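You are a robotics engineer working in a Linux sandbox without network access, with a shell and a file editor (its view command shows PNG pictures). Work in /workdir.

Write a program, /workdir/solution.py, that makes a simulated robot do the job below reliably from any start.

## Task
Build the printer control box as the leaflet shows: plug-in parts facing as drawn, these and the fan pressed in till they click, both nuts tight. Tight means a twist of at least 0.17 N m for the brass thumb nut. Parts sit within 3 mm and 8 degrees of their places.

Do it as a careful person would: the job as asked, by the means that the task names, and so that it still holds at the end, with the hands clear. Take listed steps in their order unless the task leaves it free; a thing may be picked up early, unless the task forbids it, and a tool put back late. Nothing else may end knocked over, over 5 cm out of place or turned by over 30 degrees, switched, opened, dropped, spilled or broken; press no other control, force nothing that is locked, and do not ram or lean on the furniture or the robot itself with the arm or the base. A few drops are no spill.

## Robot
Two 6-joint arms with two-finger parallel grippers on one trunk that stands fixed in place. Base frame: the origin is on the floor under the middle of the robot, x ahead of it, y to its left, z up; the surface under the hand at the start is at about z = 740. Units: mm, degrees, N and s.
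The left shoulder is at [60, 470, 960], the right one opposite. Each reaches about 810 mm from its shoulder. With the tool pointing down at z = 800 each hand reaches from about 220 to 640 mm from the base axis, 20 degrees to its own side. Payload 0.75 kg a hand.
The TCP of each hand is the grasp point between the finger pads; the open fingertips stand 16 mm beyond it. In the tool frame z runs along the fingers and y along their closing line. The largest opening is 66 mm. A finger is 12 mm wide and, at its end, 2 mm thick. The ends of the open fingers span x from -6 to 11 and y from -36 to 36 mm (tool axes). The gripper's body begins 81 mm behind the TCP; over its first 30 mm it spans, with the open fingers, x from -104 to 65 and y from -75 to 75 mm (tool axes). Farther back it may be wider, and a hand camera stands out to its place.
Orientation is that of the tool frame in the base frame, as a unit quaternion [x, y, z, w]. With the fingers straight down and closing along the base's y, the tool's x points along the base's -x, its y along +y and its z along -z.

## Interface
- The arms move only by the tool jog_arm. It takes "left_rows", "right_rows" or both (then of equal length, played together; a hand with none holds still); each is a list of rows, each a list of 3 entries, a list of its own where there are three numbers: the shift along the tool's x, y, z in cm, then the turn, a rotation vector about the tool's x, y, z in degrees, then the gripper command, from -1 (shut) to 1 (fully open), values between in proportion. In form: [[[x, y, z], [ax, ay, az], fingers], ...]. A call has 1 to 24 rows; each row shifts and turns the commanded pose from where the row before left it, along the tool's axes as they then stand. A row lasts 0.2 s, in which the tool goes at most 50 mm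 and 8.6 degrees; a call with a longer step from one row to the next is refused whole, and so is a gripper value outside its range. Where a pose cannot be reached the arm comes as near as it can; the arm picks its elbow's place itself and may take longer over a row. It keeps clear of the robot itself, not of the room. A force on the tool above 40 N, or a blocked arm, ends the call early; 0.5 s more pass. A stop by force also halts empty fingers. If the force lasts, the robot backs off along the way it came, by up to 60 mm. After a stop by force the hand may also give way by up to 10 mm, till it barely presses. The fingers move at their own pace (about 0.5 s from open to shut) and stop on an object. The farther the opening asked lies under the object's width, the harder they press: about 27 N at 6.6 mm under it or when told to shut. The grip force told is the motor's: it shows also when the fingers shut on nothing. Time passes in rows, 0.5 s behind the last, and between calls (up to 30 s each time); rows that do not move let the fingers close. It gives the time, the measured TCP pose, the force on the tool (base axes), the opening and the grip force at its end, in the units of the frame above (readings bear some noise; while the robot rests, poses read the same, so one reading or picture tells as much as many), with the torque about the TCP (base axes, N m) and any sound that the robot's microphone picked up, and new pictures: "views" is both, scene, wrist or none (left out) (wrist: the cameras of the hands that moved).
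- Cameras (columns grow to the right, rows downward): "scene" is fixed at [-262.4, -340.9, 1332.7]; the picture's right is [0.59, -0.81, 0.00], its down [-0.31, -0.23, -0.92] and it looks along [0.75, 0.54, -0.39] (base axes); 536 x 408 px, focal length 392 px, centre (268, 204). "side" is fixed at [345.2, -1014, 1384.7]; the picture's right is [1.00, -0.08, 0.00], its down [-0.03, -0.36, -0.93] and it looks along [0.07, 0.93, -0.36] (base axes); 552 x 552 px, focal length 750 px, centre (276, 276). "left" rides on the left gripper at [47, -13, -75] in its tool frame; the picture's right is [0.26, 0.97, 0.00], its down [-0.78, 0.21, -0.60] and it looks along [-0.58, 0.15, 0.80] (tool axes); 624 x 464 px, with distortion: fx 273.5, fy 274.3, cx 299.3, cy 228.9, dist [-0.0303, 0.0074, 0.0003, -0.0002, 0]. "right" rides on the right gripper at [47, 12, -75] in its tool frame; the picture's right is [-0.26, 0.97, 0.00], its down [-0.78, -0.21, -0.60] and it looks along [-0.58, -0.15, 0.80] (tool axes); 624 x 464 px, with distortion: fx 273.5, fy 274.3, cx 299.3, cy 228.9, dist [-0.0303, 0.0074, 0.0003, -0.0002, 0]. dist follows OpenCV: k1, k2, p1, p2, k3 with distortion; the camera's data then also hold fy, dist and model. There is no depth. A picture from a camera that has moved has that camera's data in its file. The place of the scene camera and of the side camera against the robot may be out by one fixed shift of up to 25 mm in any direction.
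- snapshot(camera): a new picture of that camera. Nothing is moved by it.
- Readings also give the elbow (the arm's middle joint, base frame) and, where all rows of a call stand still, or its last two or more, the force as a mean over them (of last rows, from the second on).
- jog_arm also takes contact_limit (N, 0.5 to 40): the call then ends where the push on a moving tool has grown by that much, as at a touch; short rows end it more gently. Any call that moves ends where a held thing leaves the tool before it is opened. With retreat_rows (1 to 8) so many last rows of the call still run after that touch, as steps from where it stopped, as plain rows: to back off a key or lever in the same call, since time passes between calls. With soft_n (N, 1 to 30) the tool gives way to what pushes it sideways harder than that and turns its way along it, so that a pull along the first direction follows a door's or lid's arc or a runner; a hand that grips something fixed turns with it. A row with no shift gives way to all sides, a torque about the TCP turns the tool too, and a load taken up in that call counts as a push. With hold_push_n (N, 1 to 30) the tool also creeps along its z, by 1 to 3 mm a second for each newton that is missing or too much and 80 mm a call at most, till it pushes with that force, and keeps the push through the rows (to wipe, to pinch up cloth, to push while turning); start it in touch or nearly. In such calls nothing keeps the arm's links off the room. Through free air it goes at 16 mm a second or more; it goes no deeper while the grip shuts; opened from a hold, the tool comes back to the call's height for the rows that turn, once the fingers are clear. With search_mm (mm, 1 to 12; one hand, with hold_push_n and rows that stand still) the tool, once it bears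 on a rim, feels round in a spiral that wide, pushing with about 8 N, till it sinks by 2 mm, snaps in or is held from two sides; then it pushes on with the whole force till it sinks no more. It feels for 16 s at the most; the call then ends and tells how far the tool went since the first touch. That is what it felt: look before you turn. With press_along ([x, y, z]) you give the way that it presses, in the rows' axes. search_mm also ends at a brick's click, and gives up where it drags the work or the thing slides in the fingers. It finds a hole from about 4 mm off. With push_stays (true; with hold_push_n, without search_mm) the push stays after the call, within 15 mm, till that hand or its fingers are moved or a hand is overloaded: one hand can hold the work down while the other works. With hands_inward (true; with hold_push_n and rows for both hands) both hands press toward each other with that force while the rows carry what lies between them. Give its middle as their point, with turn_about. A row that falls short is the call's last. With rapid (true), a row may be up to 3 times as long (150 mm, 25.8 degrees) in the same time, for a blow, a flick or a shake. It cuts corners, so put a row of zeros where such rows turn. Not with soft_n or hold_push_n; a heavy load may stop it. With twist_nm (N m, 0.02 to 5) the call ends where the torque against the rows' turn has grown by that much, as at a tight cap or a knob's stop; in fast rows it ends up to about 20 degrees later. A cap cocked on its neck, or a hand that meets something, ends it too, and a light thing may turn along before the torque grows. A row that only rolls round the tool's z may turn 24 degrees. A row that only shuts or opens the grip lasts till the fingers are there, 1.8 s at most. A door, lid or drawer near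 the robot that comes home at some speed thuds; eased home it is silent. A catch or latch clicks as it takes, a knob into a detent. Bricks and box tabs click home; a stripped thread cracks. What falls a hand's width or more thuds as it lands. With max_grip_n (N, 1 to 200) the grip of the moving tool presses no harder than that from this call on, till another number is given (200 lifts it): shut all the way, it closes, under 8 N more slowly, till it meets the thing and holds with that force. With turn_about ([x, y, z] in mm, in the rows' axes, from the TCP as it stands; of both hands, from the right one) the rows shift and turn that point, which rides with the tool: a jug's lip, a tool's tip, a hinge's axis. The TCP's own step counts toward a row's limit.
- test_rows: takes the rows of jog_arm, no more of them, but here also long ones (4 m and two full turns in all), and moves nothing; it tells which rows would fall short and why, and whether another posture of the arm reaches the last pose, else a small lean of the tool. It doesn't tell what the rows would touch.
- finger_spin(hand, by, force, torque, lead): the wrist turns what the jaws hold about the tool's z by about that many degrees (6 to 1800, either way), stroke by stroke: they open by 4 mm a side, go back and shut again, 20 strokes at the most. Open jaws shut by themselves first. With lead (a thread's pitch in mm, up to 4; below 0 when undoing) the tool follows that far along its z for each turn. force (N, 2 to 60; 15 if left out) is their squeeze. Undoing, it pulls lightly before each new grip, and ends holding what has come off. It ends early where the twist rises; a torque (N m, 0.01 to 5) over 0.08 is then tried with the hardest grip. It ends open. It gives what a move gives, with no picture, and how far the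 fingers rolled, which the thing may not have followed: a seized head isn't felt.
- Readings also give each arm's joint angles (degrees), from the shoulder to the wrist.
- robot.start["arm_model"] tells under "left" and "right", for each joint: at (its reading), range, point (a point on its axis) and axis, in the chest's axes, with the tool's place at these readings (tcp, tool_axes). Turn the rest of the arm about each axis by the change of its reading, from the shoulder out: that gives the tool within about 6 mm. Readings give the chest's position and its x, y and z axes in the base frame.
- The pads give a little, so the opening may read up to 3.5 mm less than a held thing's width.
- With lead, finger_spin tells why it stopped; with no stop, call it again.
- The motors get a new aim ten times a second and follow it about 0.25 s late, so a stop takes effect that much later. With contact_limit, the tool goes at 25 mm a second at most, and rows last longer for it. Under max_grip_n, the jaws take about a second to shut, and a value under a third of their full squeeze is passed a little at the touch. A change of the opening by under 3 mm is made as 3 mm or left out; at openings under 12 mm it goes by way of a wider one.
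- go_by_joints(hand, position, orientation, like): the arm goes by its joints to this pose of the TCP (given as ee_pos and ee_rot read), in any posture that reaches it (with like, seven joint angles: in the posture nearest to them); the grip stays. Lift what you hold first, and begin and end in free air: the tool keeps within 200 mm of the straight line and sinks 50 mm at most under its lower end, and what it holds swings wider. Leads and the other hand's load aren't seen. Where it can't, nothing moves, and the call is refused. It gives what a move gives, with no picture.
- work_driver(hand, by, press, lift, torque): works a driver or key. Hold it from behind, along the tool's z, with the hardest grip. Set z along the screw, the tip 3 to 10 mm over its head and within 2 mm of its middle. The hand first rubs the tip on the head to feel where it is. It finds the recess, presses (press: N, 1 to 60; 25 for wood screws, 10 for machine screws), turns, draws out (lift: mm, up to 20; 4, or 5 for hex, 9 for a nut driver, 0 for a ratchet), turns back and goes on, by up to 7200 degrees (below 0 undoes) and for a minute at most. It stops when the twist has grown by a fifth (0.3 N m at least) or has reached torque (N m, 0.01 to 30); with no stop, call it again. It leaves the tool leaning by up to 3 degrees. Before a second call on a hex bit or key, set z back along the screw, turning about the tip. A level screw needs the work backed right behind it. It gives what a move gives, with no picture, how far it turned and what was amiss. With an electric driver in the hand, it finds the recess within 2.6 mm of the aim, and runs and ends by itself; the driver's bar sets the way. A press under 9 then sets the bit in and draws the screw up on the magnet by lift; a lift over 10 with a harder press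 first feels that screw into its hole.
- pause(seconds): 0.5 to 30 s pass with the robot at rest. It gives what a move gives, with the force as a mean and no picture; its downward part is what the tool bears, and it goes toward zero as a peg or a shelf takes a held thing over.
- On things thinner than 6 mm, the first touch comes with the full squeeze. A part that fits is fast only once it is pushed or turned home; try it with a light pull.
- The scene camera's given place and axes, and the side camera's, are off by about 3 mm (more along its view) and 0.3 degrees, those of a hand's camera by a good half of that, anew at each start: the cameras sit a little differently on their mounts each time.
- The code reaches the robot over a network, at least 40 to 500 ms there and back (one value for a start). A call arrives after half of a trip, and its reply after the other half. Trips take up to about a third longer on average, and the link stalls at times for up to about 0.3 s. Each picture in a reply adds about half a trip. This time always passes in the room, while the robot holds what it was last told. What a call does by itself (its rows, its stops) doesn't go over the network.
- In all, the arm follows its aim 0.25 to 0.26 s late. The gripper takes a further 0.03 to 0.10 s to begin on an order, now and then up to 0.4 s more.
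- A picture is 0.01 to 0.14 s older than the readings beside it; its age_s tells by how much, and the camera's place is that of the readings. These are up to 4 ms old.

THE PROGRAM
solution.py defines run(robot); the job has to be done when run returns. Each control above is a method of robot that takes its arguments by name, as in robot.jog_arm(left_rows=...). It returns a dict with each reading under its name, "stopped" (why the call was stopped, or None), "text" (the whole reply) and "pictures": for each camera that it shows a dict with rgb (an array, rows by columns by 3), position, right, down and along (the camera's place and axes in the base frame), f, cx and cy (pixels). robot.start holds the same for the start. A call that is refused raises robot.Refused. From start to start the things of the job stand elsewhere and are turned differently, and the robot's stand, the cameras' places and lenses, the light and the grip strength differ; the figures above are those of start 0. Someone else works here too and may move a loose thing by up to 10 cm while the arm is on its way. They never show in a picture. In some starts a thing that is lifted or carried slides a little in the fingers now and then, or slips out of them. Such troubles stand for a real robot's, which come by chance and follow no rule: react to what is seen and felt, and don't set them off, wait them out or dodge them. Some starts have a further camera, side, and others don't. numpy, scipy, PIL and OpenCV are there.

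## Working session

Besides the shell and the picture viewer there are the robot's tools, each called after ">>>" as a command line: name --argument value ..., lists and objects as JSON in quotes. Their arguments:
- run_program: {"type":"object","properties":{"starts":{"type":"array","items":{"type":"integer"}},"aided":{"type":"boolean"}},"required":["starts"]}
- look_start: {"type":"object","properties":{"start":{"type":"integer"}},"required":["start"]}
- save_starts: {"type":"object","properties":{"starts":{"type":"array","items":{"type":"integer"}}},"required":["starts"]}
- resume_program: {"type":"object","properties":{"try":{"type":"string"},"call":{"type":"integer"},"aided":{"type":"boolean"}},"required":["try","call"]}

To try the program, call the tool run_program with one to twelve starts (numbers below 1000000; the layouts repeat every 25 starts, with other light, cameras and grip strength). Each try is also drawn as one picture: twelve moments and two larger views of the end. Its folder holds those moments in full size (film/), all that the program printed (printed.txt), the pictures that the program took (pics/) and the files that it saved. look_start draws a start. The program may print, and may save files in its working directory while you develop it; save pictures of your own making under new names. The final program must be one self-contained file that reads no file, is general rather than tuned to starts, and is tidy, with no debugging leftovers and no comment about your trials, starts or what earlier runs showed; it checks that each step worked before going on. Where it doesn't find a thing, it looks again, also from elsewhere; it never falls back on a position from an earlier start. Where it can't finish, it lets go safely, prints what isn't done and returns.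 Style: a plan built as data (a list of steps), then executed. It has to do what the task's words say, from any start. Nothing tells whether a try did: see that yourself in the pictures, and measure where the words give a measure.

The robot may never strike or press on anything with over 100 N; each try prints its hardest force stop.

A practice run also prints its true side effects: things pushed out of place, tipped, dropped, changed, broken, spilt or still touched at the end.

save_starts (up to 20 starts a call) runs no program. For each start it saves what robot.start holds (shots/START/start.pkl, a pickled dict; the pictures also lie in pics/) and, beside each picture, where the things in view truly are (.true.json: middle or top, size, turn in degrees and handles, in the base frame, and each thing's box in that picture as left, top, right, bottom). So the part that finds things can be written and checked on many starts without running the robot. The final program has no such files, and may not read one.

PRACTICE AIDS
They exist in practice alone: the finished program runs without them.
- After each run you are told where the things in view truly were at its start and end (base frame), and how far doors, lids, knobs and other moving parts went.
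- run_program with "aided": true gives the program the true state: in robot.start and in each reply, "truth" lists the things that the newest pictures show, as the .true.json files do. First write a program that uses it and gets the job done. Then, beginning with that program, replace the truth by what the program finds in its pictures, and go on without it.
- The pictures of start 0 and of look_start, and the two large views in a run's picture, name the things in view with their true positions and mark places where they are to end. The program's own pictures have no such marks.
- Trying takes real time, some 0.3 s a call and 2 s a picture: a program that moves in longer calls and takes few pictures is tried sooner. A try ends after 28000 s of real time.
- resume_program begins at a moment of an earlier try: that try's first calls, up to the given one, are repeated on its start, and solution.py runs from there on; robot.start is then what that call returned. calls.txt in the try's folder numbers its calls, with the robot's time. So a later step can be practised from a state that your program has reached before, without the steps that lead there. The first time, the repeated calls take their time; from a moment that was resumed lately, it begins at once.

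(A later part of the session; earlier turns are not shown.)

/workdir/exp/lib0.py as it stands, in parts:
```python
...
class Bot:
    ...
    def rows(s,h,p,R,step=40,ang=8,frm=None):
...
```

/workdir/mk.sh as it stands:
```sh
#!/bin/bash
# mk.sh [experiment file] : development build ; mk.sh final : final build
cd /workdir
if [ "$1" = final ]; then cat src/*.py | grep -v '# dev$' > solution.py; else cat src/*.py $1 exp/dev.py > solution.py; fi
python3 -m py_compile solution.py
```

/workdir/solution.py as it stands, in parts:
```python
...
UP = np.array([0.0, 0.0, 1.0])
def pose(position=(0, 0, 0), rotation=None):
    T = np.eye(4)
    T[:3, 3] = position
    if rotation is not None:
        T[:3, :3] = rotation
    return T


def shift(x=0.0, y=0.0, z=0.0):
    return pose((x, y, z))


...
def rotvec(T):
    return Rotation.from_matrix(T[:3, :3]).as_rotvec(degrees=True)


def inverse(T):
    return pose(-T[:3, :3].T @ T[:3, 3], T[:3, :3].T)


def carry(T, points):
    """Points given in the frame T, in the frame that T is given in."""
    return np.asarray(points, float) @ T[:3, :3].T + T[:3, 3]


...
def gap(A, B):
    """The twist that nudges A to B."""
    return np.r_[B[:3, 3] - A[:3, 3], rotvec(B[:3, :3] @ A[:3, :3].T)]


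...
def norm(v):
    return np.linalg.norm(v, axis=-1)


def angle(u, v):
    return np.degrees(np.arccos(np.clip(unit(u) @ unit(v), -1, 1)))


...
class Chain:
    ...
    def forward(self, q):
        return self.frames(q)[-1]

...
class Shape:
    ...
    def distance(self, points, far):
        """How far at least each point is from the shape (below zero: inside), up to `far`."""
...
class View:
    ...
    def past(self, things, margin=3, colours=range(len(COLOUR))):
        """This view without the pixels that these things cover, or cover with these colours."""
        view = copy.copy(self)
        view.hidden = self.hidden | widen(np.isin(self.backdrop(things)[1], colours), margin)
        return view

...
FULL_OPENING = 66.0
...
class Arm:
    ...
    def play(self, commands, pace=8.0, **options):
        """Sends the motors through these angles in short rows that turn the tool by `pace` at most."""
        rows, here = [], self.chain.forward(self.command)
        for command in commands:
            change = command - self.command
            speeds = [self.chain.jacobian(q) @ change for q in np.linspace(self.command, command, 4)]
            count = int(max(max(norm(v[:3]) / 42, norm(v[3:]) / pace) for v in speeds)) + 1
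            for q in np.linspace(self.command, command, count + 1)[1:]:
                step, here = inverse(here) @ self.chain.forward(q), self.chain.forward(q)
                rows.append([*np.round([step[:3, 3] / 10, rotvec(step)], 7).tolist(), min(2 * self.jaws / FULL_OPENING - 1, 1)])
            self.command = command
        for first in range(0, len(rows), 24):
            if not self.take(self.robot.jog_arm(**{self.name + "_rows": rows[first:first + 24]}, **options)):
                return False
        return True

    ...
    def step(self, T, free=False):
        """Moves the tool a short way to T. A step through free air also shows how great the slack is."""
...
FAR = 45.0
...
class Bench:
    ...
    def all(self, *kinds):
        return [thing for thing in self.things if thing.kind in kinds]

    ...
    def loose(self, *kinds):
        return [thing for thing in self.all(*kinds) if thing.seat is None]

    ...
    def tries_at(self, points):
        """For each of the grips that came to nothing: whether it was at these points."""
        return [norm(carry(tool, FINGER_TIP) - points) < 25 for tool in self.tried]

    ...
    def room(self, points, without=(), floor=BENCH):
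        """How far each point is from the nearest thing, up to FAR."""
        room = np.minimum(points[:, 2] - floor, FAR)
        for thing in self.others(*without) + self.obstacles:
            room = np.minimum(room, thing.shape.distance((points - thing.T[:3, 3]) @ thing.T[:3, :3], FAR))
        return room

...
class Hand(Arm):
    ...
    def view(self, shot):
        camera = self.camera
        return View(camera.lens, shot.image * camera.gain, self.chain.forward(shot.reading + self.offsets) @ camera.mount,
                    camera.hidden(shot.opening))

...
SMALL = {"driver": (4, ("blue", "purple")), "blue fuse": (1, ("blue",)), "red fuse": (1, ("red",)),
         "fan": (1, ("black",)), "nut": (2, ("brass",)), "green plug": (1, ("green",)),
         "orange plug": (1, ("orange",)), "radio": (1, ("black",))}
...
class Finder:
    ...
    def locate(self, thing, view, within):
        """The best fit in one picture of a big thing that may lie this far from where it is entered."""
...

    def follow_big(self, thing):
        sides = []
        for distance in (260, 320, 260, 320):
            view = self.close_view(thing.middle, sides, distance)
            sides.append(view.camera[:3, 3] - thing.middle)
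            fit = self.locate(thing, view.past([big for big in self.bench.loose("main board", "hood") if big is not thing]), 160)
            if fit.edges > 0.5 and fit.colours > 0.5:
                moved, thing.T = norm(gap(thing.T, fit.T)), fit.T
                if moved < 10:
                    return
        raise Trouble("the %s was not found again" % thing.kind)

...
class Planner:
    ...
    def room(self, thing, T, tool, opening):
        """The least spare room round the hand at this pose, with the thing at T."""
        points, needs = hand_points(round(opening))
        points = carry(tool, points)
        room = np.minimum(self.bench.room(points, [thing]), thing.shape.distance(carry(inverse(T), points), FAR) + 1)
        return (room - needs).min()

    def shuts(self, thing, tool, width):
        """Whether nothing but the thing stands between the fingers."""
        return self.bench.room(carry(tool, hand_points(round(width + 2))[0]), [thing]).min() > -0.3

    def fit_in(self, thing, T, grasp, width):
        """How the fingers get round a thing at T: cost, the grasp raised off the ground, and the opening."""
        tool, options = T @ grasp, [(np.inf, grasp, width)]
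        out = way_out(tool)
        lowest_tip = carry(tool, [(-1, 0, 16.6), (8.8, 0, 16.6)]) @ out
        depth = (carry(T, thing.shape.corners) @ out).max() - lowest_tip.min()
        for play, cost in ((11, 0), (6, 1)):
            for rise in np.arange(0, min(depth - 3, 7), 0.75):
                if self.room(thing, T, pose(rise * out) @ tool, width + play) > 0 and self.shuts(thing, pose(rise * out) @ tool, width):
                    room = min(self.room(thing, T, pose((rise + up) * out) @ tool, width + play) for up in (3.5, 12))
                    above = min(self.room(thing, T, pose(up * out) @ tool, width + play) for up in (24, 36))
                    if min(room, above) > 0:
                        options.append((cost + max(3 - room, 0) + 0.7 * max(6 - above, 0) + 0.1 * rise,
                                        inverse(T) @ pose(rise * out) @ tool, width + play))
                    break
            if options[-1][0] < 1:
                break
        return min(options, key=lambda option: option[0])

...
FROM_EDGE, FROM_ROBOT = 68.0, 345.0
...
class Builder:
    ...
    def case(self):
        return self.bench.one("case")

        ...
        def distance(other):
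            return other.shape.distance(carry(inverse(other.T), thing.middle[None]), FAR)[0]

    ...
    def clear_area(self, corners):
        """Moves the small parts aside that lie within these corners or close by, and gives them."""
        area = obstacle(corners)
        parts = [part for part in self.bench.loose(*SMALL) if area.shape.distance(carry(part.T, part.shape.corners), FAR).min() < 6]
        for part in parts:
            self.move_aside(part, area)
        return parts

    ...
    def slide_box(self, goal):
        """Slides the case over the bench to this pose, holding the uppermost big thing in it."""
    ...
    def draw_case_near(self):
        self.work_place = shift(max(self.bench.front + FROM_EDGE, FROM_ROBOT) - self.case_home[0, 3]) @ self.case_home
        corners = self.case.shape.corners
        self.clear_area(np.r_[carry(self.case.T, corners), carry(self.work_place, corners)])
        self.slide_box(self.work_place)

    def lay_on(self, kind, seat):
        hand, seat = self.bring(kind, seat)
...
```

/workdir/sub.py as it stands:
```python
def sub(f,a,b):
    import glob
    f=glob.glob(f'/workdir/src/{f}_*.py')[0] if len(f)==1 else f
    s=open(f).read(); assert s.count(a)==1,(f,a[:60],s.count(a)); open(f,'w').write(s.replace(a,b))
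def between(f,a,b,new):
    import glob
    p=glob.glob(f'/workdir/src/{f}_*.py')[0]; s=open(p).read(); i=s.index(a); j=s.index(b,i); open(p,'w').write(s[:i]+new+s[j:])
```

```bash
cd /workdir; python3 - <<'E'
exec(open('/workdir/sub.py').read())
sub('j',"""        self.work_place = shift(max(self.bench.front + FROM_EDGE, FROM_ROBOT) - self.case_home[0, 3]) @ self.case_home
        corners = self.case.shape.corners
        self.clear_area(np.r_[carry(self.case.T, corners), carry(self.work_place, corners)])
        self.slide_box(self.work_place)
""","""        place = shift(max(self.bench.front + FROM_EDGE, FROM_ROBOT) - self.case_home[0, 3]) @ self.case_home
        corners = self.case.shape.corners
        self.clear_area(np.r_[carry(self.case.T, corners), carry(place, corners)])
        self.slide_box(place)
        self.work_place = place
""")
sub('i',"""                if self.room(thing, T, pose(rise * out) @ tool, width + play) > 0 and self.shuts(thing, pose(rise * out) @ tool, width):
""","""                raised = pose(rise * out) @ tool
                if self.room(thing, T, raised, width + play) > 0 and self.shuts(thing, raised, width):
""")
sub('i',"""                                        inverse(T) @ pose(rise * out) @ tool, width + play))""","""                                        inverse(T) @ raised, width + play))""")
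E
./mk.sh final; python3 exp/unused.py; awk 'length>127 {print NR": "$0}' solution.py; sed -n 130,585p solution.py
```

```text
unused ['run', '_']
undefined {'error'}
long [(1699, 133), (1971, 132)] 2276
720:                 rows.append([*np.round([step[:3, 3] / 10, rotvec(step)], 7).tolist(), min(2 * self.jaws / FULL_OPENING - 1, 1)])
1348:         whole = [view.past([thing for thing in self.bench.all(*SMALL) if norm(thing.middle - point) < 70], 1) for view in views]
1462:             fit = self.locate(thing, view.past([big for big in self.bench.loose("main board", "hood") if big is not thing]), 160)
1699:             stays += 1.5 * ((norm(departures[:, :3, 3] - T[:3, 3]) < 20) & (np.sum(departures[:, :3, :3] * T[:3, :3], (1, 2)) > 2.9))
1935:                 angle(thing.T[:3, 2], UP) + 100 * sum(self.bench.tries_at(thing.middle)) + norm(gap(thing.T, goals[0])[:3]) / 10))
1971:         parts = [part for part in self.bench.loose(*SMALL) if area.shape.distance(carry(part.T, part.shape.corners), FAR).min() < 6]
# ---------------------------------------------------------------- pictures and shapes

# Each material's spread of tint and its colours from shade to glare, with the bench balanced to BENCH_COLOUR.
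BENCH_COLOUR = np.array([190.0, 155.0, 110.0])
PALETTE = {
    "wood": (0.02, "50381f 805f3d 9c7b50 b49060 b8966b c09f76 caac85 dcc098"),
    "fibre": (0.02, "44301e 63462d 7a5e44 815f41 8b6a4b 9d7852 a9845d b8956f"),
    "black": (0.03, "090807 101710 1d150f 1e1b19 1c2019 332f2c 383028 45403b 534f4b 6b665e 737373 908d8e"),
    "grey": (0.025, "6b5e50 837360 8d8b8f be9f91 baab96 bdb09f b8b0aa 9a9488 dcd0c0 f5ecdd"),
    "blue": (0.06, "0b131e 0a1931 0c2232 222837 162e51 283e61 2d548d 465c80 4775ac 7798ba 2c62b4 a0c0e8"),
    "purple": (0.07, "2c1830 38184c 523565 6a5376 5f2d8c"),
    "red": (0.06, "53140e 461910 ae2c23 a3372d 994136 c83028 d87068"),
    "green": (0.042, "294521 323f1f 46874a 4c844b 658a58 60945c 4ca856 80c084"),
    "circuit": (0.04, "182c1a 26502f 315938 3a553a 496045 6b7c63 3c7448"),
    "orange": (0.055, "4f1f08 76330c 6f3719 a1501f b16030 dc7430 e89058"),
    "brass": (0.04, "3d2b0f 583a14 6e420f 7a5925 98701c ae8639 c8a352 e9cc84 fbe6a0 fff6c0"),
}
COLOUR = {name: k for k, name in enumerate([*PALETTE, "steel"])}


def colour_table():
    """For every colour, in steps of four levels: the chance of each material. Steel may mirror anything."""
    def features(rgb, width):
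        r, g, b = np.log(rgb + 20.0).T
        return np.c_[(r - g) / width, (b - g) / width, (r + g + b) / 0.55].astype(np.float32)

    densities = []
    for width, codes in PALETTE.values():
        grid = features(np.indices((64, 64, 64)).reshape(3, -1).T * 4 + 2, width)
        swatches = features(np.reshape(list(bytes.fromhex(codes)), (-1, 3)), width)
        densities.append(np.mean([(1 + norm(grid - one) ** 2 / 6) ** -4.5 for one in swatches], axis=0) / width ** 2)
    densities = np.array(densities).T
    shares = densities * [0.4 if name in ("wood", "fibre") else 0.05 for name in PALETTE]
    chances = densities / (densities + shares.sum(1, keepdims=True) - shares + 1e-3)
    steel = np.maximum(chances[:, COLOUR["grey"]], 0.6 - 0.4 * chances[:, COLOUR["black"]])
    return np.c_[chances, steel].astype(np.float32)


CHANCES = colour_table()


class Shape:
    """A thing made of convex solids, each given as (colour, corner points).

    A nest may hide it below `sunk`. A thin plate looks much the same at these `leans` about its x.
    """

    def __init__(self, solids, spacing=1.0, sunk=-np.inf, leans=()):
        self.sunk, self.leans = sunk, leans
        self.faces, self.first_faces, normals, colours, edges = [], [], [], [], {}
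        for number, (colour, corners) in enumerate(solids):
            self.first_faces.append(len(self.faces))
            planes = ConvexHull(corners).equations
            for plane in planes[np.unique(np.round(planes, 4) + 0.0, axis=0, return_index=True)[1]]:
                ring = np.flatnonzero(np.abs(corners @ plane[:3] + plane[3]) < 0.02)
                spokes = corners[ring] - corners[ring].mean(0)
                ring = ring[np.argsort(np.arctan2(spokes @ np.cross(plane[:3], spokes[0]), spokes @ spokes[0]))]
                for a, b in zip(ring, np.roll(ring, -1)):
                    edge = edges.setdefault((number, min(a, b), max(a, b)), [corners[a], corners[b]])
                    edge.append(len(self.faces))
                self.faces.append(corners[ring])
                normals.append(plane[:3])
                colours.append(COLOUR[colour])
        self.normals, self.colours = np.array(normals), np.array(colours)
        self.anchors = np.array([face[0] for face in self.faces])
        self.corners = np.concatenate(self.faces)
        self.starts = np.cumsum([0] + [len(face) for face in self.faces])
        points, tangents, sides = [], [], []
        for a, b, *pair in edges.values():
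            count = int(round(norm(b - a) / spacing))
            for k in range(count):
                points.append(a + (b - a) * (k + 0.5) / count)
                tangents.append(unit(b - a))
                sides.append((pair[0], pair[-1]))
        self.points, self.tangents, self.sides = np.array(points), np.array(tangents), np.array(sides)
        self.middle = (self.corners.min(0) + self.corners.max(0)) / 2
        self.half = np.ptp(self.corners, axis=0) / 2

    def distance(self, points, far):
        """How far at least each point is from the shape (below zero: inside), up to `far`."""
        distances = np.full(len(points), float(far))
        near = np.flatnonzero((np.abs(points - self.middle) < self.half + far).all(1))
        if len(near):
            heights = self.normals @ points[near].T - np.sum(self.normals * self.anchors, axis=1)[:, None]
            distances[near] = np.min([faces.max(0) for faces in np.split(heights, self.first_faces[1:])], axis=0)
        return np.minimum(distances, far)


def box(colour, x, y, z):
    """A block from its three ranges; a single number is a width about zero."""
    spans = [(-s / 2, s / 2) if np.isscalar(s) else s for s in (x, y, z)]
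    return colour, np.array(list(itertools.product(*spans)), float)


def prism(colour, x, y, z, radius, sides=12):
    angles = 2 * np.pi * np.arange(sides) / sides
    return colour, np.array([(x + radius * np.cos(a), y + radius * np.sin(a), h) for a in angles for h in z])


def frame(colour, x, y, z, length, width, wall):
    """Four walls round a pocket of this length and width."""
    a, b = length / 2, width / 2
    return ([box(colour, sorted((x + s * a, x + s * (a + wall))), (y - b - wall, y + b + wall), z) for s in (-1, 1)]
            + [box(colour, (x - a, x + a), sorted((y + s * b, y + s * (b + wall))), z) for s in (-1, 1)])


class Lens:
    def __init__(self, picture):
        self.height, self.width = picture["rgb"].shape[:2]
        self.focal = np.array([picture["f"], picture.get("fy", picture["f"])])
        self.centre = np.array([picture["cx"], picture["cy"]])
        matrix = np.array([[self.focal[0], 0, self.centre[0]], [0, self.focal[1], self.centre[1]], [0, 0, 1]])
        self.maps = cv2.initUndistortRectifyMap(matrix, np.array(picture.get("dist", np.zeros(5)), float), None,
                                                matrix, (self.width, self.height), cv2.CV_32FC1)
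        self.rays = self.ray(np.dstack(np.meshgrid(np.arange(self.width), np.arange(self.height)))).astype(np.float32)

    def straighten(self, rgb):
        return cv2.remap(rgb, *self.maps, cv2.INTER_CUBIC, borderMode=cv2.BORDER_REPLICATE)

    def project(self, points):
        return points[..., :2] / np.maximum(points[..., 2:], 5.0) * self.focal + self.centre

    def ray(self, pixels):
        flat = (np.asarray(pixels) - self.centre) / self.focal
        return np.concatenate([flat, np.ones_like(flat[..., :1])], axis=-1)

    def render(self, shape, T):
        """Nearness (1 / depth) and face number (-1 for none) at each pixel; T is in the camera's frame."""
        nearness = np.zeros((self.height, self.width), np.float32)
        faces = np.full(nearness.shape, -1, np.int16)
        pixels = self.project(carry(T, shape.corners))
        normals = shape.normals @ T[:3, :3].T
        offsets = np.sum(normals * carry(T, shape.anchors), axis=1)
        low = np.maximum(np.floor(np.minimum.reduceat(pixels, shape.starts[:-1])), 0).astype(int)
        high = np.minimum(np.maximum.reduceat(pixels, shape.starts[:-1]) + 2, (self.width, self.height)).astype(int)
        for k in np.flatnonzero((offsets < -0.5) & (high > low).all(1)):
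            window = np.s_[low[k, 1]:high[k, 1], low[k, 0]:high[k, 0]]
            inside = np.zeros(faces[window].shape, np.uint8)
            ring = pixels[shape.starts[k]:shape.starts[k + 1]] - low[k]
            cv2.fillConvexPoly(inside, np.round(ring * 16).astype(np.int32), 1, shift=4)
            near = self.rays[window] @ (normals[k] / offsets[k]).astype(np.float32)
            front = (inside > 0) & (near > nearness[window])
            nearness[window][front] = near[front]
            faces[window][front] = k
        return nearness, faces


def sample(image, pixels, mode=cv2.INTER_LINEAR):
    pixels = np.asarray(pixels, np.float32)
    return cv2.remap(image, pixels[..., 0], pixels[..., 1], mode, borderMode=cv2.BORDER_REPLICATE)


def widen(mask, by):
    return cv2.dilate(mask.astype(np.uint8), cv2.getStructuringElement(cv2.MORPH_ELLIPSE, (2 * by + 1,) * 2)) > 0


def spread(position, rotation):
    """A pose covariance from standard deviations, each one number or three."""
    return np.diag(np.r_[np.ones(3) * position, np.ones(3) * rotation] ** 2)


def turned(covariance, T):
    both = np.kron(np.eye(2), T[:3, :3])
    return both @ covariance @ both.T


def about(covariance, pivot):
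    """The covariance of a pose whose turns go about a point this far from its origin."""
    lever = np.eye(6)
    lever[:3, 3:] = np.radians(np.cross(np.eye(3), pivot))
    return lever @ covariance @ lever.T


class Fit:
    """A pose, its covariance, and how well the picture bears it out."""

    def __init__(self, T, covariance, edges=0.0, colours=0.0, area=0):
        self.T, self.covariance = T, covariance
        self.edges, self.colours, self.area = edges, colours, area

    def moved(self, by):
        return Fit(by @ self.T, turned(self.covariance, by), self.edges, self.colours, self.area)

    @property
    def merit(self):
        return (self.colours - 0.35) * self.area * (0.3 + self.edges)


class View:
    """One picture of a hand camera. Poses go in and out in the frame that `camera` is given in."""

    def __init__(self, lens, rgb, camera, hidden):
        self.lens, self.camera, self.hidden = lens, camera, hidden
        self.aloft = False
        self.image = cv2.GaussianBlur(rgb.astype(np.float32), (0, 0), 0.6)
        level = np.clip(self.image / 4, 0, 63).astype(np.int32)
        self.codes = level @ np.array([64 * 64, 64, 1], np.int32)

    def chance(self, *colours):
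        """The chance at each pixel of the likeliest of these materials."""
        return CHANCES[:, colours].max(1)[self.codes]

    def pixels(self, points):
        return self.lens.project(carry(inverse(self.camera), points))

    def on_level(self, pixels, height):
        rays = self.lens.ray(pixels) @ self.camera[:3, :3].T
        return self.camera[:3, 3] + rays * (height - self.camera[2, 3]) / np.minimum(rays[..., 2:], -1e-3)

    def shows(self, pixels, margin=3):
        size = np.array([self.lens.width, self.lens.height])
        spots = np.clip(np.round(pixels).astype(int), 0, size - 1)
        return ((pixels > margin) & (pixels < size - 1 - margin)).all(-1) & ~self.hidden[spots[..., 1], spots[..., 0]]

    def backdrop(self, things):
        """The nearness and the material (-1 for none) that these things give each pixel."""
        nearness, colours = np.zeros(self.hidden.shape, np.float32), np.full(self.hidden.shape, -1)
        for thing in things:
            near, faces = self.lens.render(thing.shape, inverse(self.camera) @ thing.T)
            front = near > nearness
            nearness[front], colours[front] = near[front], thing.shape.colours[faces[front]]
        return nearness, colours

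    def past(self, things, margin=3, colours=range(len(COLOUR))):
        """This view without the pixels that these things cover, or cover with these colours."""
        view = copy.copy(self)
        view.hidden = self.hidden | widen(np.isin(self.backdrop(things)[1], colours), margin)
        return view

    def share(self, shape, T):
        """How much of the shape lies in the free part of the picture."""
        return self.shows(self.pixels(carry(T, shape.points))).mean()

    def lowest_shown(self, shape, local):
        """The height in a thing's own frame below which it may be hidden by what it stands in."""
        return shape.sunk if (self.camera @ local)[2, 2] > 0.85 and not self.aloft else -np.inf

    def outline(self, shape, local):
        """The edge points in sight, their pixels and normals, and the faces on their two sides."""
        nearness, faces = self.lens.render(shape, local)
        points = carry(local, shape.points)
        pixels = self.lens.project(points)
        along = self.lens.project(points + 0.1 * shape.tangents @ local[:3, :3].T) - pixels
        normals = unit(along[:, ::-1] * (1, -1))
        beside = pixels[:, None] + normals[:, None] * [[-1.3], [1.3]]
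        flanks = sample(faces, beside, cv2.INTER_NEAREST)
        a, b = flanks.T
        seen = (self.shows(pixels) & (flanks[:, :, None] == shape.sides[:, None]).any((1, 2))
                & (sample(nearness, beside, cv2.INTER_NEAREST).min(1) * (points[:, 2] - 1) < 1)
                & ((np.minimum(a, b) < 0) | (shape.colours[a] != shape.colours[b])
                   | (np.sum(shape.normals[a] * shape.normals[b], axis=1) < 0.8)))
        seen &= shape.points[:, 2] > self.lowest_shown(shape, local)
        return shape.points[seen], pixels[seen], normals[seen], flanks[seen]

    def colour_borders(self, pixels, normals, colours, reach):
        """How far along each normal the first colour gives way to the second (-1: anything else)."""
        steps = np.arange(-reach - 2.5, reach + 3)
        spots = np.round(pixels[:, None] + normals[:, None] * steps[:, None]).astype(int)
        rows, columns = np.clip(spots[..., 1], 0, self.lens.height - 1), np.clip(spots[..., 0], 0, self.lens.width - 1)
        a, b = (CHANCES[self.codes[rows, columns], side[:, None]] for side in colours.T)
        contrast = np.where(colours[:, :1] < 0, 1 - b, a) - np.where(colours[:, 1:] < 0, 1 - a, b)
        response = np.lib.stride_tricks.sliding_window_view(contrast, 6, axis=1) @ (np.array([1, 2, 2, -2, -2, -1]) / 10)
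        offsets = np.arange(-reach, reach + 1)
        best = np.argmax(response * np.exp(-0.5 * (offsets / reach) ** 2), axis=1)
        strength = np.clip(2 * response[np.arange(len(best)), best] - 0.3, 0, 1)
        return offsets[best], strength

    def sharp_borders(self, pixels, normals, reach):
        """How far along each normal the nearest clear edge lies, to a fraction of a pixel."""
        steps = np.arange(-reach - 1, reach + 1.1, 0.5)
        profile = sample(self.image, pixels[:, None] + normals[:, None] * steps[:, None])
        profile = profile ** 2 / (2 * profile.mean(1, keepdims=True) + 1)
        slope = norm(profile[:, 2:] - profile[:, :-2])
        before, here, after = slope[:, :-2], slope[:, 1:-1], slope[:, 2:]
        peaks = (here > before) & (here >= after)
        best = np.argmax(peaks * np.minimum(here, 30) * np.exp(-0.5 * (steps[2:-2] / reach) ** 2), axis=1)
        before, here, after, found = (v[np.arange(len(best)), best] for v in (before, here, after, peaks))
        offsets = steps[2:-2][best] + 0.25 * (before - after) / np.minimum(before - 2 * here + after, -1e-3)
        return offsets * found, np.clip((here - 3) / 8, 0, 1) * found

    def agreement(self, shape, T):
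        """The share of the thing's pixels that have the right colour, and their number."""
        local = inverse(self.camera) @ T
        nearness, faces = self.lens.render(shape, local)
        spots = np.nonzero((faces >= 0) & ~self.hidden)
        heights = (self.lens.rays[spots] / nearness[spots][:, None] - local[:3, 3]) @ local[:3, 2]
        chances = CHANCES[self.codes[spots], shape.colours[faces[spots]]][heights > self.lowest_shown(shape, local)]
        return chances.sum() / max(len(chances), 1), len(chances)

    def halo(self, shape, T, colours):
        """How much of these colours shows in a band round the thing."""
        inside = self.lens.render(shape, inverse(self.camera) @ T)[1] >= 0
        band = widen(inside, 8) & ~widen(inside, 3) & ~self.hidden
        return self.chance(*colours)[band].sum() / (band.sum() + 1)

    def fit(self, shape, T, covariance, reaches=(8, 5, 3, 2, 2), start=None):
        """Slides the shape onto the picture: first by colours, at two pixels and less by edges."""
        back = inverse(self.camera)
        expected, prior = back @ T, np.linalg.inv(turned(covariance, back))
        local = expected if start is None else back @ start
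        for reach in reaches:
            points, pixels, normals, flanks = self.outline(shape, local)
            if len(points) < 12:
                return Fit(T, covariance)
            if reach > 2:
                colours = np.where(flanks < 0, -1, shape.colours[flanks])
                offsets, strength = self.colour_borders(pixels, normals, colours, reach)
            else:
                offsets, strength = self.sharp_borders(pixels, normals, reach)
            targets = pixels + normals * offsets[:, None]
            worth, outward = 12 / np.sqrt(len(points)), (flanks < 0) @ np.array([-1.0, 1.0])
            for round_ in range(4):
                seen = carry(local, points)
                misses = np.sum((targets - self.lens.project(seen)) * normals, axis=1)
                push = normals * self.lens.focal / seen[:, 2:]
                push = np.c_[push, -np.sum(push * seen[:, :2], axis=1) / seen[:, 2]]
                J = np.c_[push, np.radians(np.cross(seen - local[:3, 3], push))]
                weights = worth * strength / (1 + (misses * (1 + round_) / reach) ** 2)
                # Blur may swell or shrink the whole outline a little, which says nothing of the pose.
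                swell = weights * outward
                weighted = J.T * weights - np.outer(J.T @ swell, swell) / (swell @ outward + 12)
                knowledge = weighted @ J + prior
                local = nudge(local, np.linalg.solve(knowledge, weighted @ misses + prior @ gap(local, expected)))
        edges = float(np.mean(strength * (np.abs(misses) < 0.8)))
        return Fit(local, np.linalg.inv(knowledge), edges,
                   *self.agreement(shape, self.camera @ local)).moved(self.camera)

    def fit_closely(self, shape, T, covariance, reaches=(8, 5, 3, 2, 2)):
        """The best of a fit by colours and of some by edges alone, which shade and glare cannot mislead."""
        fits, scores = [], []
        for lean in (0, *shape.leans):
            guess = T @ pose(shape.middle) @ turn(x=lean) @ pose(-shape.middle)
            starts = [pose(step * self.camera[:3, 1]) @ guess for step in (-2.4, -1.2, 0, 1.2, 2.4) if not lean]
            for passes, start in [(reaches, None)] + [((2, 2, 2), start) for start in starts]:
                fits.append(self.fit(shape, guess, covariance, passes, start))
                miss = gap(guess, fits[-1].T)
                doubt = miss @ np.linalg.solve(covariance, miss) / 70 + 0.1 * bool(lean)
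                scores.append(fits[-1].edges + fits[-1].colours / 2 - doubt)
        return fits[np.argmax(scores)]


# ---------------------------------------------------------------- the things of the job
# Each thing has its origin in the middle of its underside (the main board: of its upper face),
# x to the right as drawn in the leaflet, y to the back and z up.

PEGS = [(-64, 44), (64, 14), (-64, -44), (64, -44)]
POSTS = [(-83, 0), (83, 0)]
RADIO_NEST = shift(102, -61, 8)
SOCKET_DEPTH = 6.0
SOCKETS = {  # colour, x, y, pocket along x, pocket along y
    "X": ("black", -42, 32, 8.6, 18.6), "Y": ("black", -14, 32, 8.6, 18.6),
    "Z": ("black", 14, 32, 8.6, 18.6), "E": ("black", 42, 32, 8.6, 18.6),
    "RADIO": ("black", -45, 0, 18.6, 5.0),
    "10A": ("red", -48, -32, 4.4, 15.6), "15A": ("blue", -24, -32, 4.4, 15.6),
    "POWER": ("green", 8, -34, 19.6, 8.6), "HEAT": ("orange", 42, -34, 10.6, 8.6),
}


def board_solids():
    solids = [box("circuit", 140, 100, (-1.6, 0)), box("grey", 26, 14, (0, 20)), box("black", (30, 44), 14, (0, 1)),
              box("grey", (-70, -58), (-24, -12), (0, 7))]
    solids += [prism("grey", 57, y, (0, 9), 3.4) for y in (-8.5, -20.5)]
    solids += [prism("black", x, y, (0, 0.05), 2.75, 8) for x, y in PEGS]
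    for colour, x, y, length, width in SOCKETS.values():
        solids += frame(colour, x, y, (0, SOCKET_DEPTH), length, width, 2)
    return solids


def case_solids():
    solids = [box("black", 184, 109, (0, 6))] + frame("black", 0, 0, (0, 16), 184, 109, 3)
    for x, y in POSTS:
        solids += [prism("black", x, y, (6, 46), 6), prism("grey", x, y, (46, 58), 3)]
    for x, y in PEGS:
        solids += [prism("brass", x, y, (6, 12), 4.5, 6), prism("grey", x, y, (12, 19), 2, 6)]
    return solids


def hood_solids():
    solids = [box("grey", 190, 115, (0, 33)), prism("black", 0, 0, (33, 33.05), 17.5, 16)]
    solids += frame("grey", 0, 0, (33, 42), 40.6, 40.6, 3)
    return solids + [prism("black", x, y, (33, 33.05), 3.7) for x, y in POSTS]


def slot_solids():
    return [box("black", (side * x - 1.2, side * x + 1.2), y, (33, 33.05))
            for side in (-1, 1) for x in range(32, 63, 6) for y in ((-45, -23), (23, 45))]


def module_board_solids():
    solids = [box("fibre", 250, 200, (0, 8))] + [box("grey", (x - 3, x + 3), (-2, 80), (8, 16)) for x in (-45, 45)]
    for k, pocket in enumerate([(9.5, 19.5)] * 4 + [(5, 16.5)] * 2 + [(19.5, 6)]):
        solids += frame("grey", 33.5 * k - 99, -61, (8, 12.5), *pocket, 2)
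    return solids


def hood_board_solids():
    return ([box("fibre", 250, 200, (0, 8))] + [prism("grey", x, -66, (8, 14), 2.5, 6) for x in (58, 104)]
            + frame("grey", -95, -66, (8, 14), 20.5, 9.5, 2) + frame("grey", -51, -66, (8, 14), 11.5, 9.5, 2))


def foot(colour, length, width, height):
    """The block of a plug-in part that goes into the socket, bevelled below."""
    return colour, np.r_[box(colour, length, width, (0.8, height))[1], box(colour, length - 1.2, width - 1.2, [0])[1]]


def fuse_solids(colour):
    blades = [box("steel", 4.1, sorted((s * 1.9, s * 7)), (0.8, 8)) for s in (-1, 1)]
    return [foot(colour, 4, 15, 8), box(colour, 5, 19, (8, 19))] + blades


def plug_solids(colour, length, poles):
    solids = [foot(colour, length - 2, 8, 8), box(colour, length, 12, (8, 21))]
    for x in 5.08 * (np.arange(poles) - (poles - 1) / 2):
        solids += [prism("grey", x, 0, (21, 21.1), 1.8, 8), box("black", (x - 1.7, x + 1.7), (-6.1, -6), (11.3, 16.3))]
    return solids


def fan_solids():
    dots = [prism("grey", x, y, (20, 20.1), 2, 8) for x in (-16, 16) for y in (-16, 16)]
    return [box("black", 40, 40, (0, 20)), prism("grey", 0, 0, (20, 20.1), 7.1, 16)] + dots


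SHAPES = {
    "module board": Shape(module_board_solids(), 3.0),
    "hood board": Shape(hood_board_solids(), 3.0),
    "case": Shape(case_solids(), 2.0),
    "main board": Shape(board_solids(), 2.0),
    "hood": Shape(hood_solids(), 2.0),
    "slotted hood": Shape(hood_solids() + slot_solids(), 2.0),
    "vents": Shape([box("black", x, y, (33, 33.1)) for x in ((-70, -30), (30, 70)) for y in ((-46, -22), (22, 46))], 20.0),
    "fins": Shape([box("black", 27, 15, (0, 20.5)), box("black", (-70.5, -57.5), (-24.5, -11.5), (0, 7.5))], 20.0),
    "driver": Shape([foot("black", 8, 18, 9), box("purple", 15, 21, (9, 10.6)), box("blue", 13.8, (-4, 9.5), (10.6, 21)),
                     prism("grey", 0, -7.5, (10.6, 12.1), 2.3, 8)], sunk=SOCKET_DEPTH),
    "radio": Shape([foot("black", 18, 4.4, 8), box("black", 21, 1.7, (8, 28)),
                    box("steel", 13.6, (-3.4, -0.85), (9.5, 20))], sunk=SOCKET_DEPTH, leans=(-32, -18, 18, 32)),
    "red fuse": Shape(fuse_solids("red"), sunk=SOCKET_DEPTH),
    "blue fuse": Shape(fuse_solids("blue"), sunk=SOCKET_DEPTH),
    "green plug": Shape(plug_solids("green", 21, 4), sunk=SOCKET_DEPTH),
    "orange plug": Shape(plug_solids("orange", 12, 2), sunk=SOCKET_DEPTH),
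    "nut": Shape([prism("brass", 0, 0, (0, 4), 7), prism("brass", 0, 0, (4, 14), 12),
                  prism("black", 0, 0, (-0.05, 14.05), 3.25)]),
    "fan": Shape(fan_solids(), 1.5),
}

# A finger in the tool's frame, y counted from its gripping face.
FINGER_TIP = np.array([3.9, 0.0, 16.6])
FINGER_EDGES = [((-1, 0.05, 16.6), (8.8, 0.1, 16.6), 8), ((-1, 0.05, 16.6), (-21.4, 5.7, -40), 16),
                ((8.8, 2.1, 16.6), (14.1, 13.9, -10), 16)]
FINGER_HULLS = [
    np.array([(-1, 0, 16.6), (8.8, 0, 16.6), (-1, 2.1, 16.6), (8.8, 2.1, 16.6),
              (-21.4, 5.7, -40), (-21.4, 27, -40), (20, 5.7, -40), (20, 27, -40)]),
    np.array([(16.7 + 10 * np.cos(a), y, -48 + 10 * np.sin(a)) for a in np.arange(12) * np.pi / 6 for y in (5, 28)]),
    box("black", (-22, 23), (5.7, 28), (-66, -40))[1],
]
```

```bash
cd /workdir; python3 - <<'E'
exec(open('/workdir/sub.py').read())
sub('e',"""                rows.append([*np.round([step[:3, 3] / 10, rotvec(step)], 7).tolist(), min(2 * self.jaws / FULL_OPENING - 1, 1)])""",
"""                rows.append([*np.round([step[:3, 3] / 10, rotvec(step)], 7).tolist(), fingers])""")
sub('e',"""        rows, here = [], self.chain.forward(self.command)
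""","""        rows, here, fingers = [], self.chain.forward(self.command), min(2 * self.jaws / FULL_OPENING - 1, 1)
""")
sub('h',"""        whole = [view.past([thing for thing in self.bench.all(*SMALL) if norm(thing.middle - point) < 70], 1) for view in views]
""","""        near = [thing for thing in self.bench.all(*SMALL) if norm(thing.middle - point) < 70]
        whole = [view.past(near, 1) for view in views]
""")
sub('h',"""            fit = self.locate(thing, view.past([big for big in self.bench.loose("main board", "hood") if big is not thing]), 160)
""","""            fit = self.locate(thing, view.past(others), 160)
""")
sub('h',"""    def follow_big(self, thing):
        sides = []
""","""    def follow_big(self, thing):
        sides, others = [], [big for big in self.bench.loose("main board", "hood") if big is not thing]
""")
sub('i',"""            stays += 1.5 * ((norm(departures[:, :3, 3] - T[:3, 3]) < 20) & (np.sum(departures[:, :3, :3] * T[:3, :3], (1, 2)) > 2.9))
""","""            turned_alike = np.sum(departures[:, :3, :3] * T[:3, :3], (1, 2)) > 2.9
            stays += 1.5 * (turned_alike & (norm(departures[:, :3, 3] - T[:3, 3]) < 20))
""")
sub('j',"""                angle(thing.T[:3, 2], UP) + 100 * sum(self.bench.tries_at(thing.middle)) + norm(gap(thing.T, goals[0])[:3]) / 10))
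""","""                angle(thing.T[:3, 2], UP) + 100 * sum(self.bench.tries_at(thing.middle))
                + norm(gap(thing.T, goals[0])[:3]) / 10))
""")
sub('j',"""        parts = [part for part in self.bench.loose(*SMALL) if area.shape.distance(carry(part.T, part.shape.corners), FAR).min() < 6]
""","""        parts = [part for part in self.bench.loose(*SMALL)
                 if area.shape.distance(carry(part.T, part.shape.corners), FAR).min() < 6]
""")
E
export OMP_NUM_THREADS=1; python3 exp/plansim.py '[(k,0,0,None) for k in (3,13)]'; python3 /tmp/t6.py | head -3
./mk.sh final; python3 exp/unused.py; rm -rf /tmp/src_036; cp -r src /tmp/src_036; cp solution.py /tmp/final_036.py; md5sum solution.py; tail -48 solution.py
```

```text
3 (0, 0) None moves 27 [] steep 4 [] 13 s
13 (0, 0) None moves 28 [] steep 6 [] 13 s
1529 0.65 [-1.8  0.5  0.9 -0.1  2.2 -0.3] 0.4
1532 0.93 [-1.   0.4 -0.2  0.3  0.5  0.1] 0.4
1535 0.48 [-3.  21.4 -0.1 -1.7  0.7  1. ] 0.4
unused ['_', 'run']
undefined {'error'}
long [] 2280
f73e60c65c23b27180982b3d64924a76  solution.py
ATTEMPTS = 15
BOARD_SEAT = shift(z=13.6)
HOOD_SEAT = shift(z=16)
HOOD_TOP = HOOD_SEAT @ shift(z=33)
THREAD_START = shift(z=6)
PLUG_INS = [("driver", "X"), ("driver", "Y"), ("driver", "Z"), ("driver", "E"), ("radio", "RADIO"),
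            ("red fuse", "10A"), ("blue fuse", "15A"), ("green plug", "POWER"), ("orange plug", "HEAT")]
NUTS = [(side, HOOD_TOP @ shift(*post)) for side, post in zip(("left", "right"), POSTS)]
PLAN = [
    Step("look over the bench", Builder.look_over_bench, ()),
    Step("draw the case within reach", Builder.draw_case_near, ()),
    Step("lay the main board on its pins", Builder.lay_on, ("main board", BOARD_SEAT)),
    *[Step("plug the %s into socket %s" % (kind, name), Builder.plug_in, (kind, BOARD_SEAT @ shift(*SOCKETS[name][1:3])))
      for kind, name in PLUG_INS],
    Step("put the hood on", Builder.lay_on, ("hood", HOOD_SEAT)),
    *[step for side, seat in NUTS for step in (
        Step("set a nut on the %s stud" % side, Builder.lay_on, ("nut", seat @ THREAD_START)),
        Step("screw the %s nut tight" % side, Builder.screw_tight, (seat,)))],
    Step("press the fan into the hood", Builder.plug_in, ("fan", HOOD_TOP)),
    Step("slide the box back to its place", Builder.put_box_back, ()),
    Step("take the hands clear", Builder.clear_hands, ()),
]


def carry_out(builder, step):
    """Tries a step till its checks pass; gives None, or what went wrong last."""
    trouble = None
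    builder.bench.tried, builder.bench.rested = [], []
    for _ in range(ATTEMPTS):
        try:
            if trouble:
                print("Trying again to %s, as %s." % (step.words, trouble))
                builder.recover()
            return step.action(builder, *step.details)
        except Exception as error:
            trouble = str(error)
    return trouble


def run(robot):
    builder = Builder(robot)
    for number, step in enumerate(PLAN):
        trouble = carry_out(builder, step)
        if trouble:
            carry_out(builder, PLAN[-1])
            print("Stopped, as %s. Not done: %s." % (trouble, "; ".join(left.words for left in PLAN[number:-1])))
            return
    print("The control box is built.")
```

```bash
cd /workdir; python3 - <<'E'
exec(open('/workdir/sub.py').read())
sub('k',"            trouble = str(error)\n","            trouble = str(error) or repr(error)\n")
E
./mk.sh final; rm -rf /tmp/src_036; cp -r src /tmp/src_036; cp solution.py /tmp/final_036.py; md5sum solution.py
```

```text
c19274e6cd9f4efc7493d19643a441ce  solution.py
```

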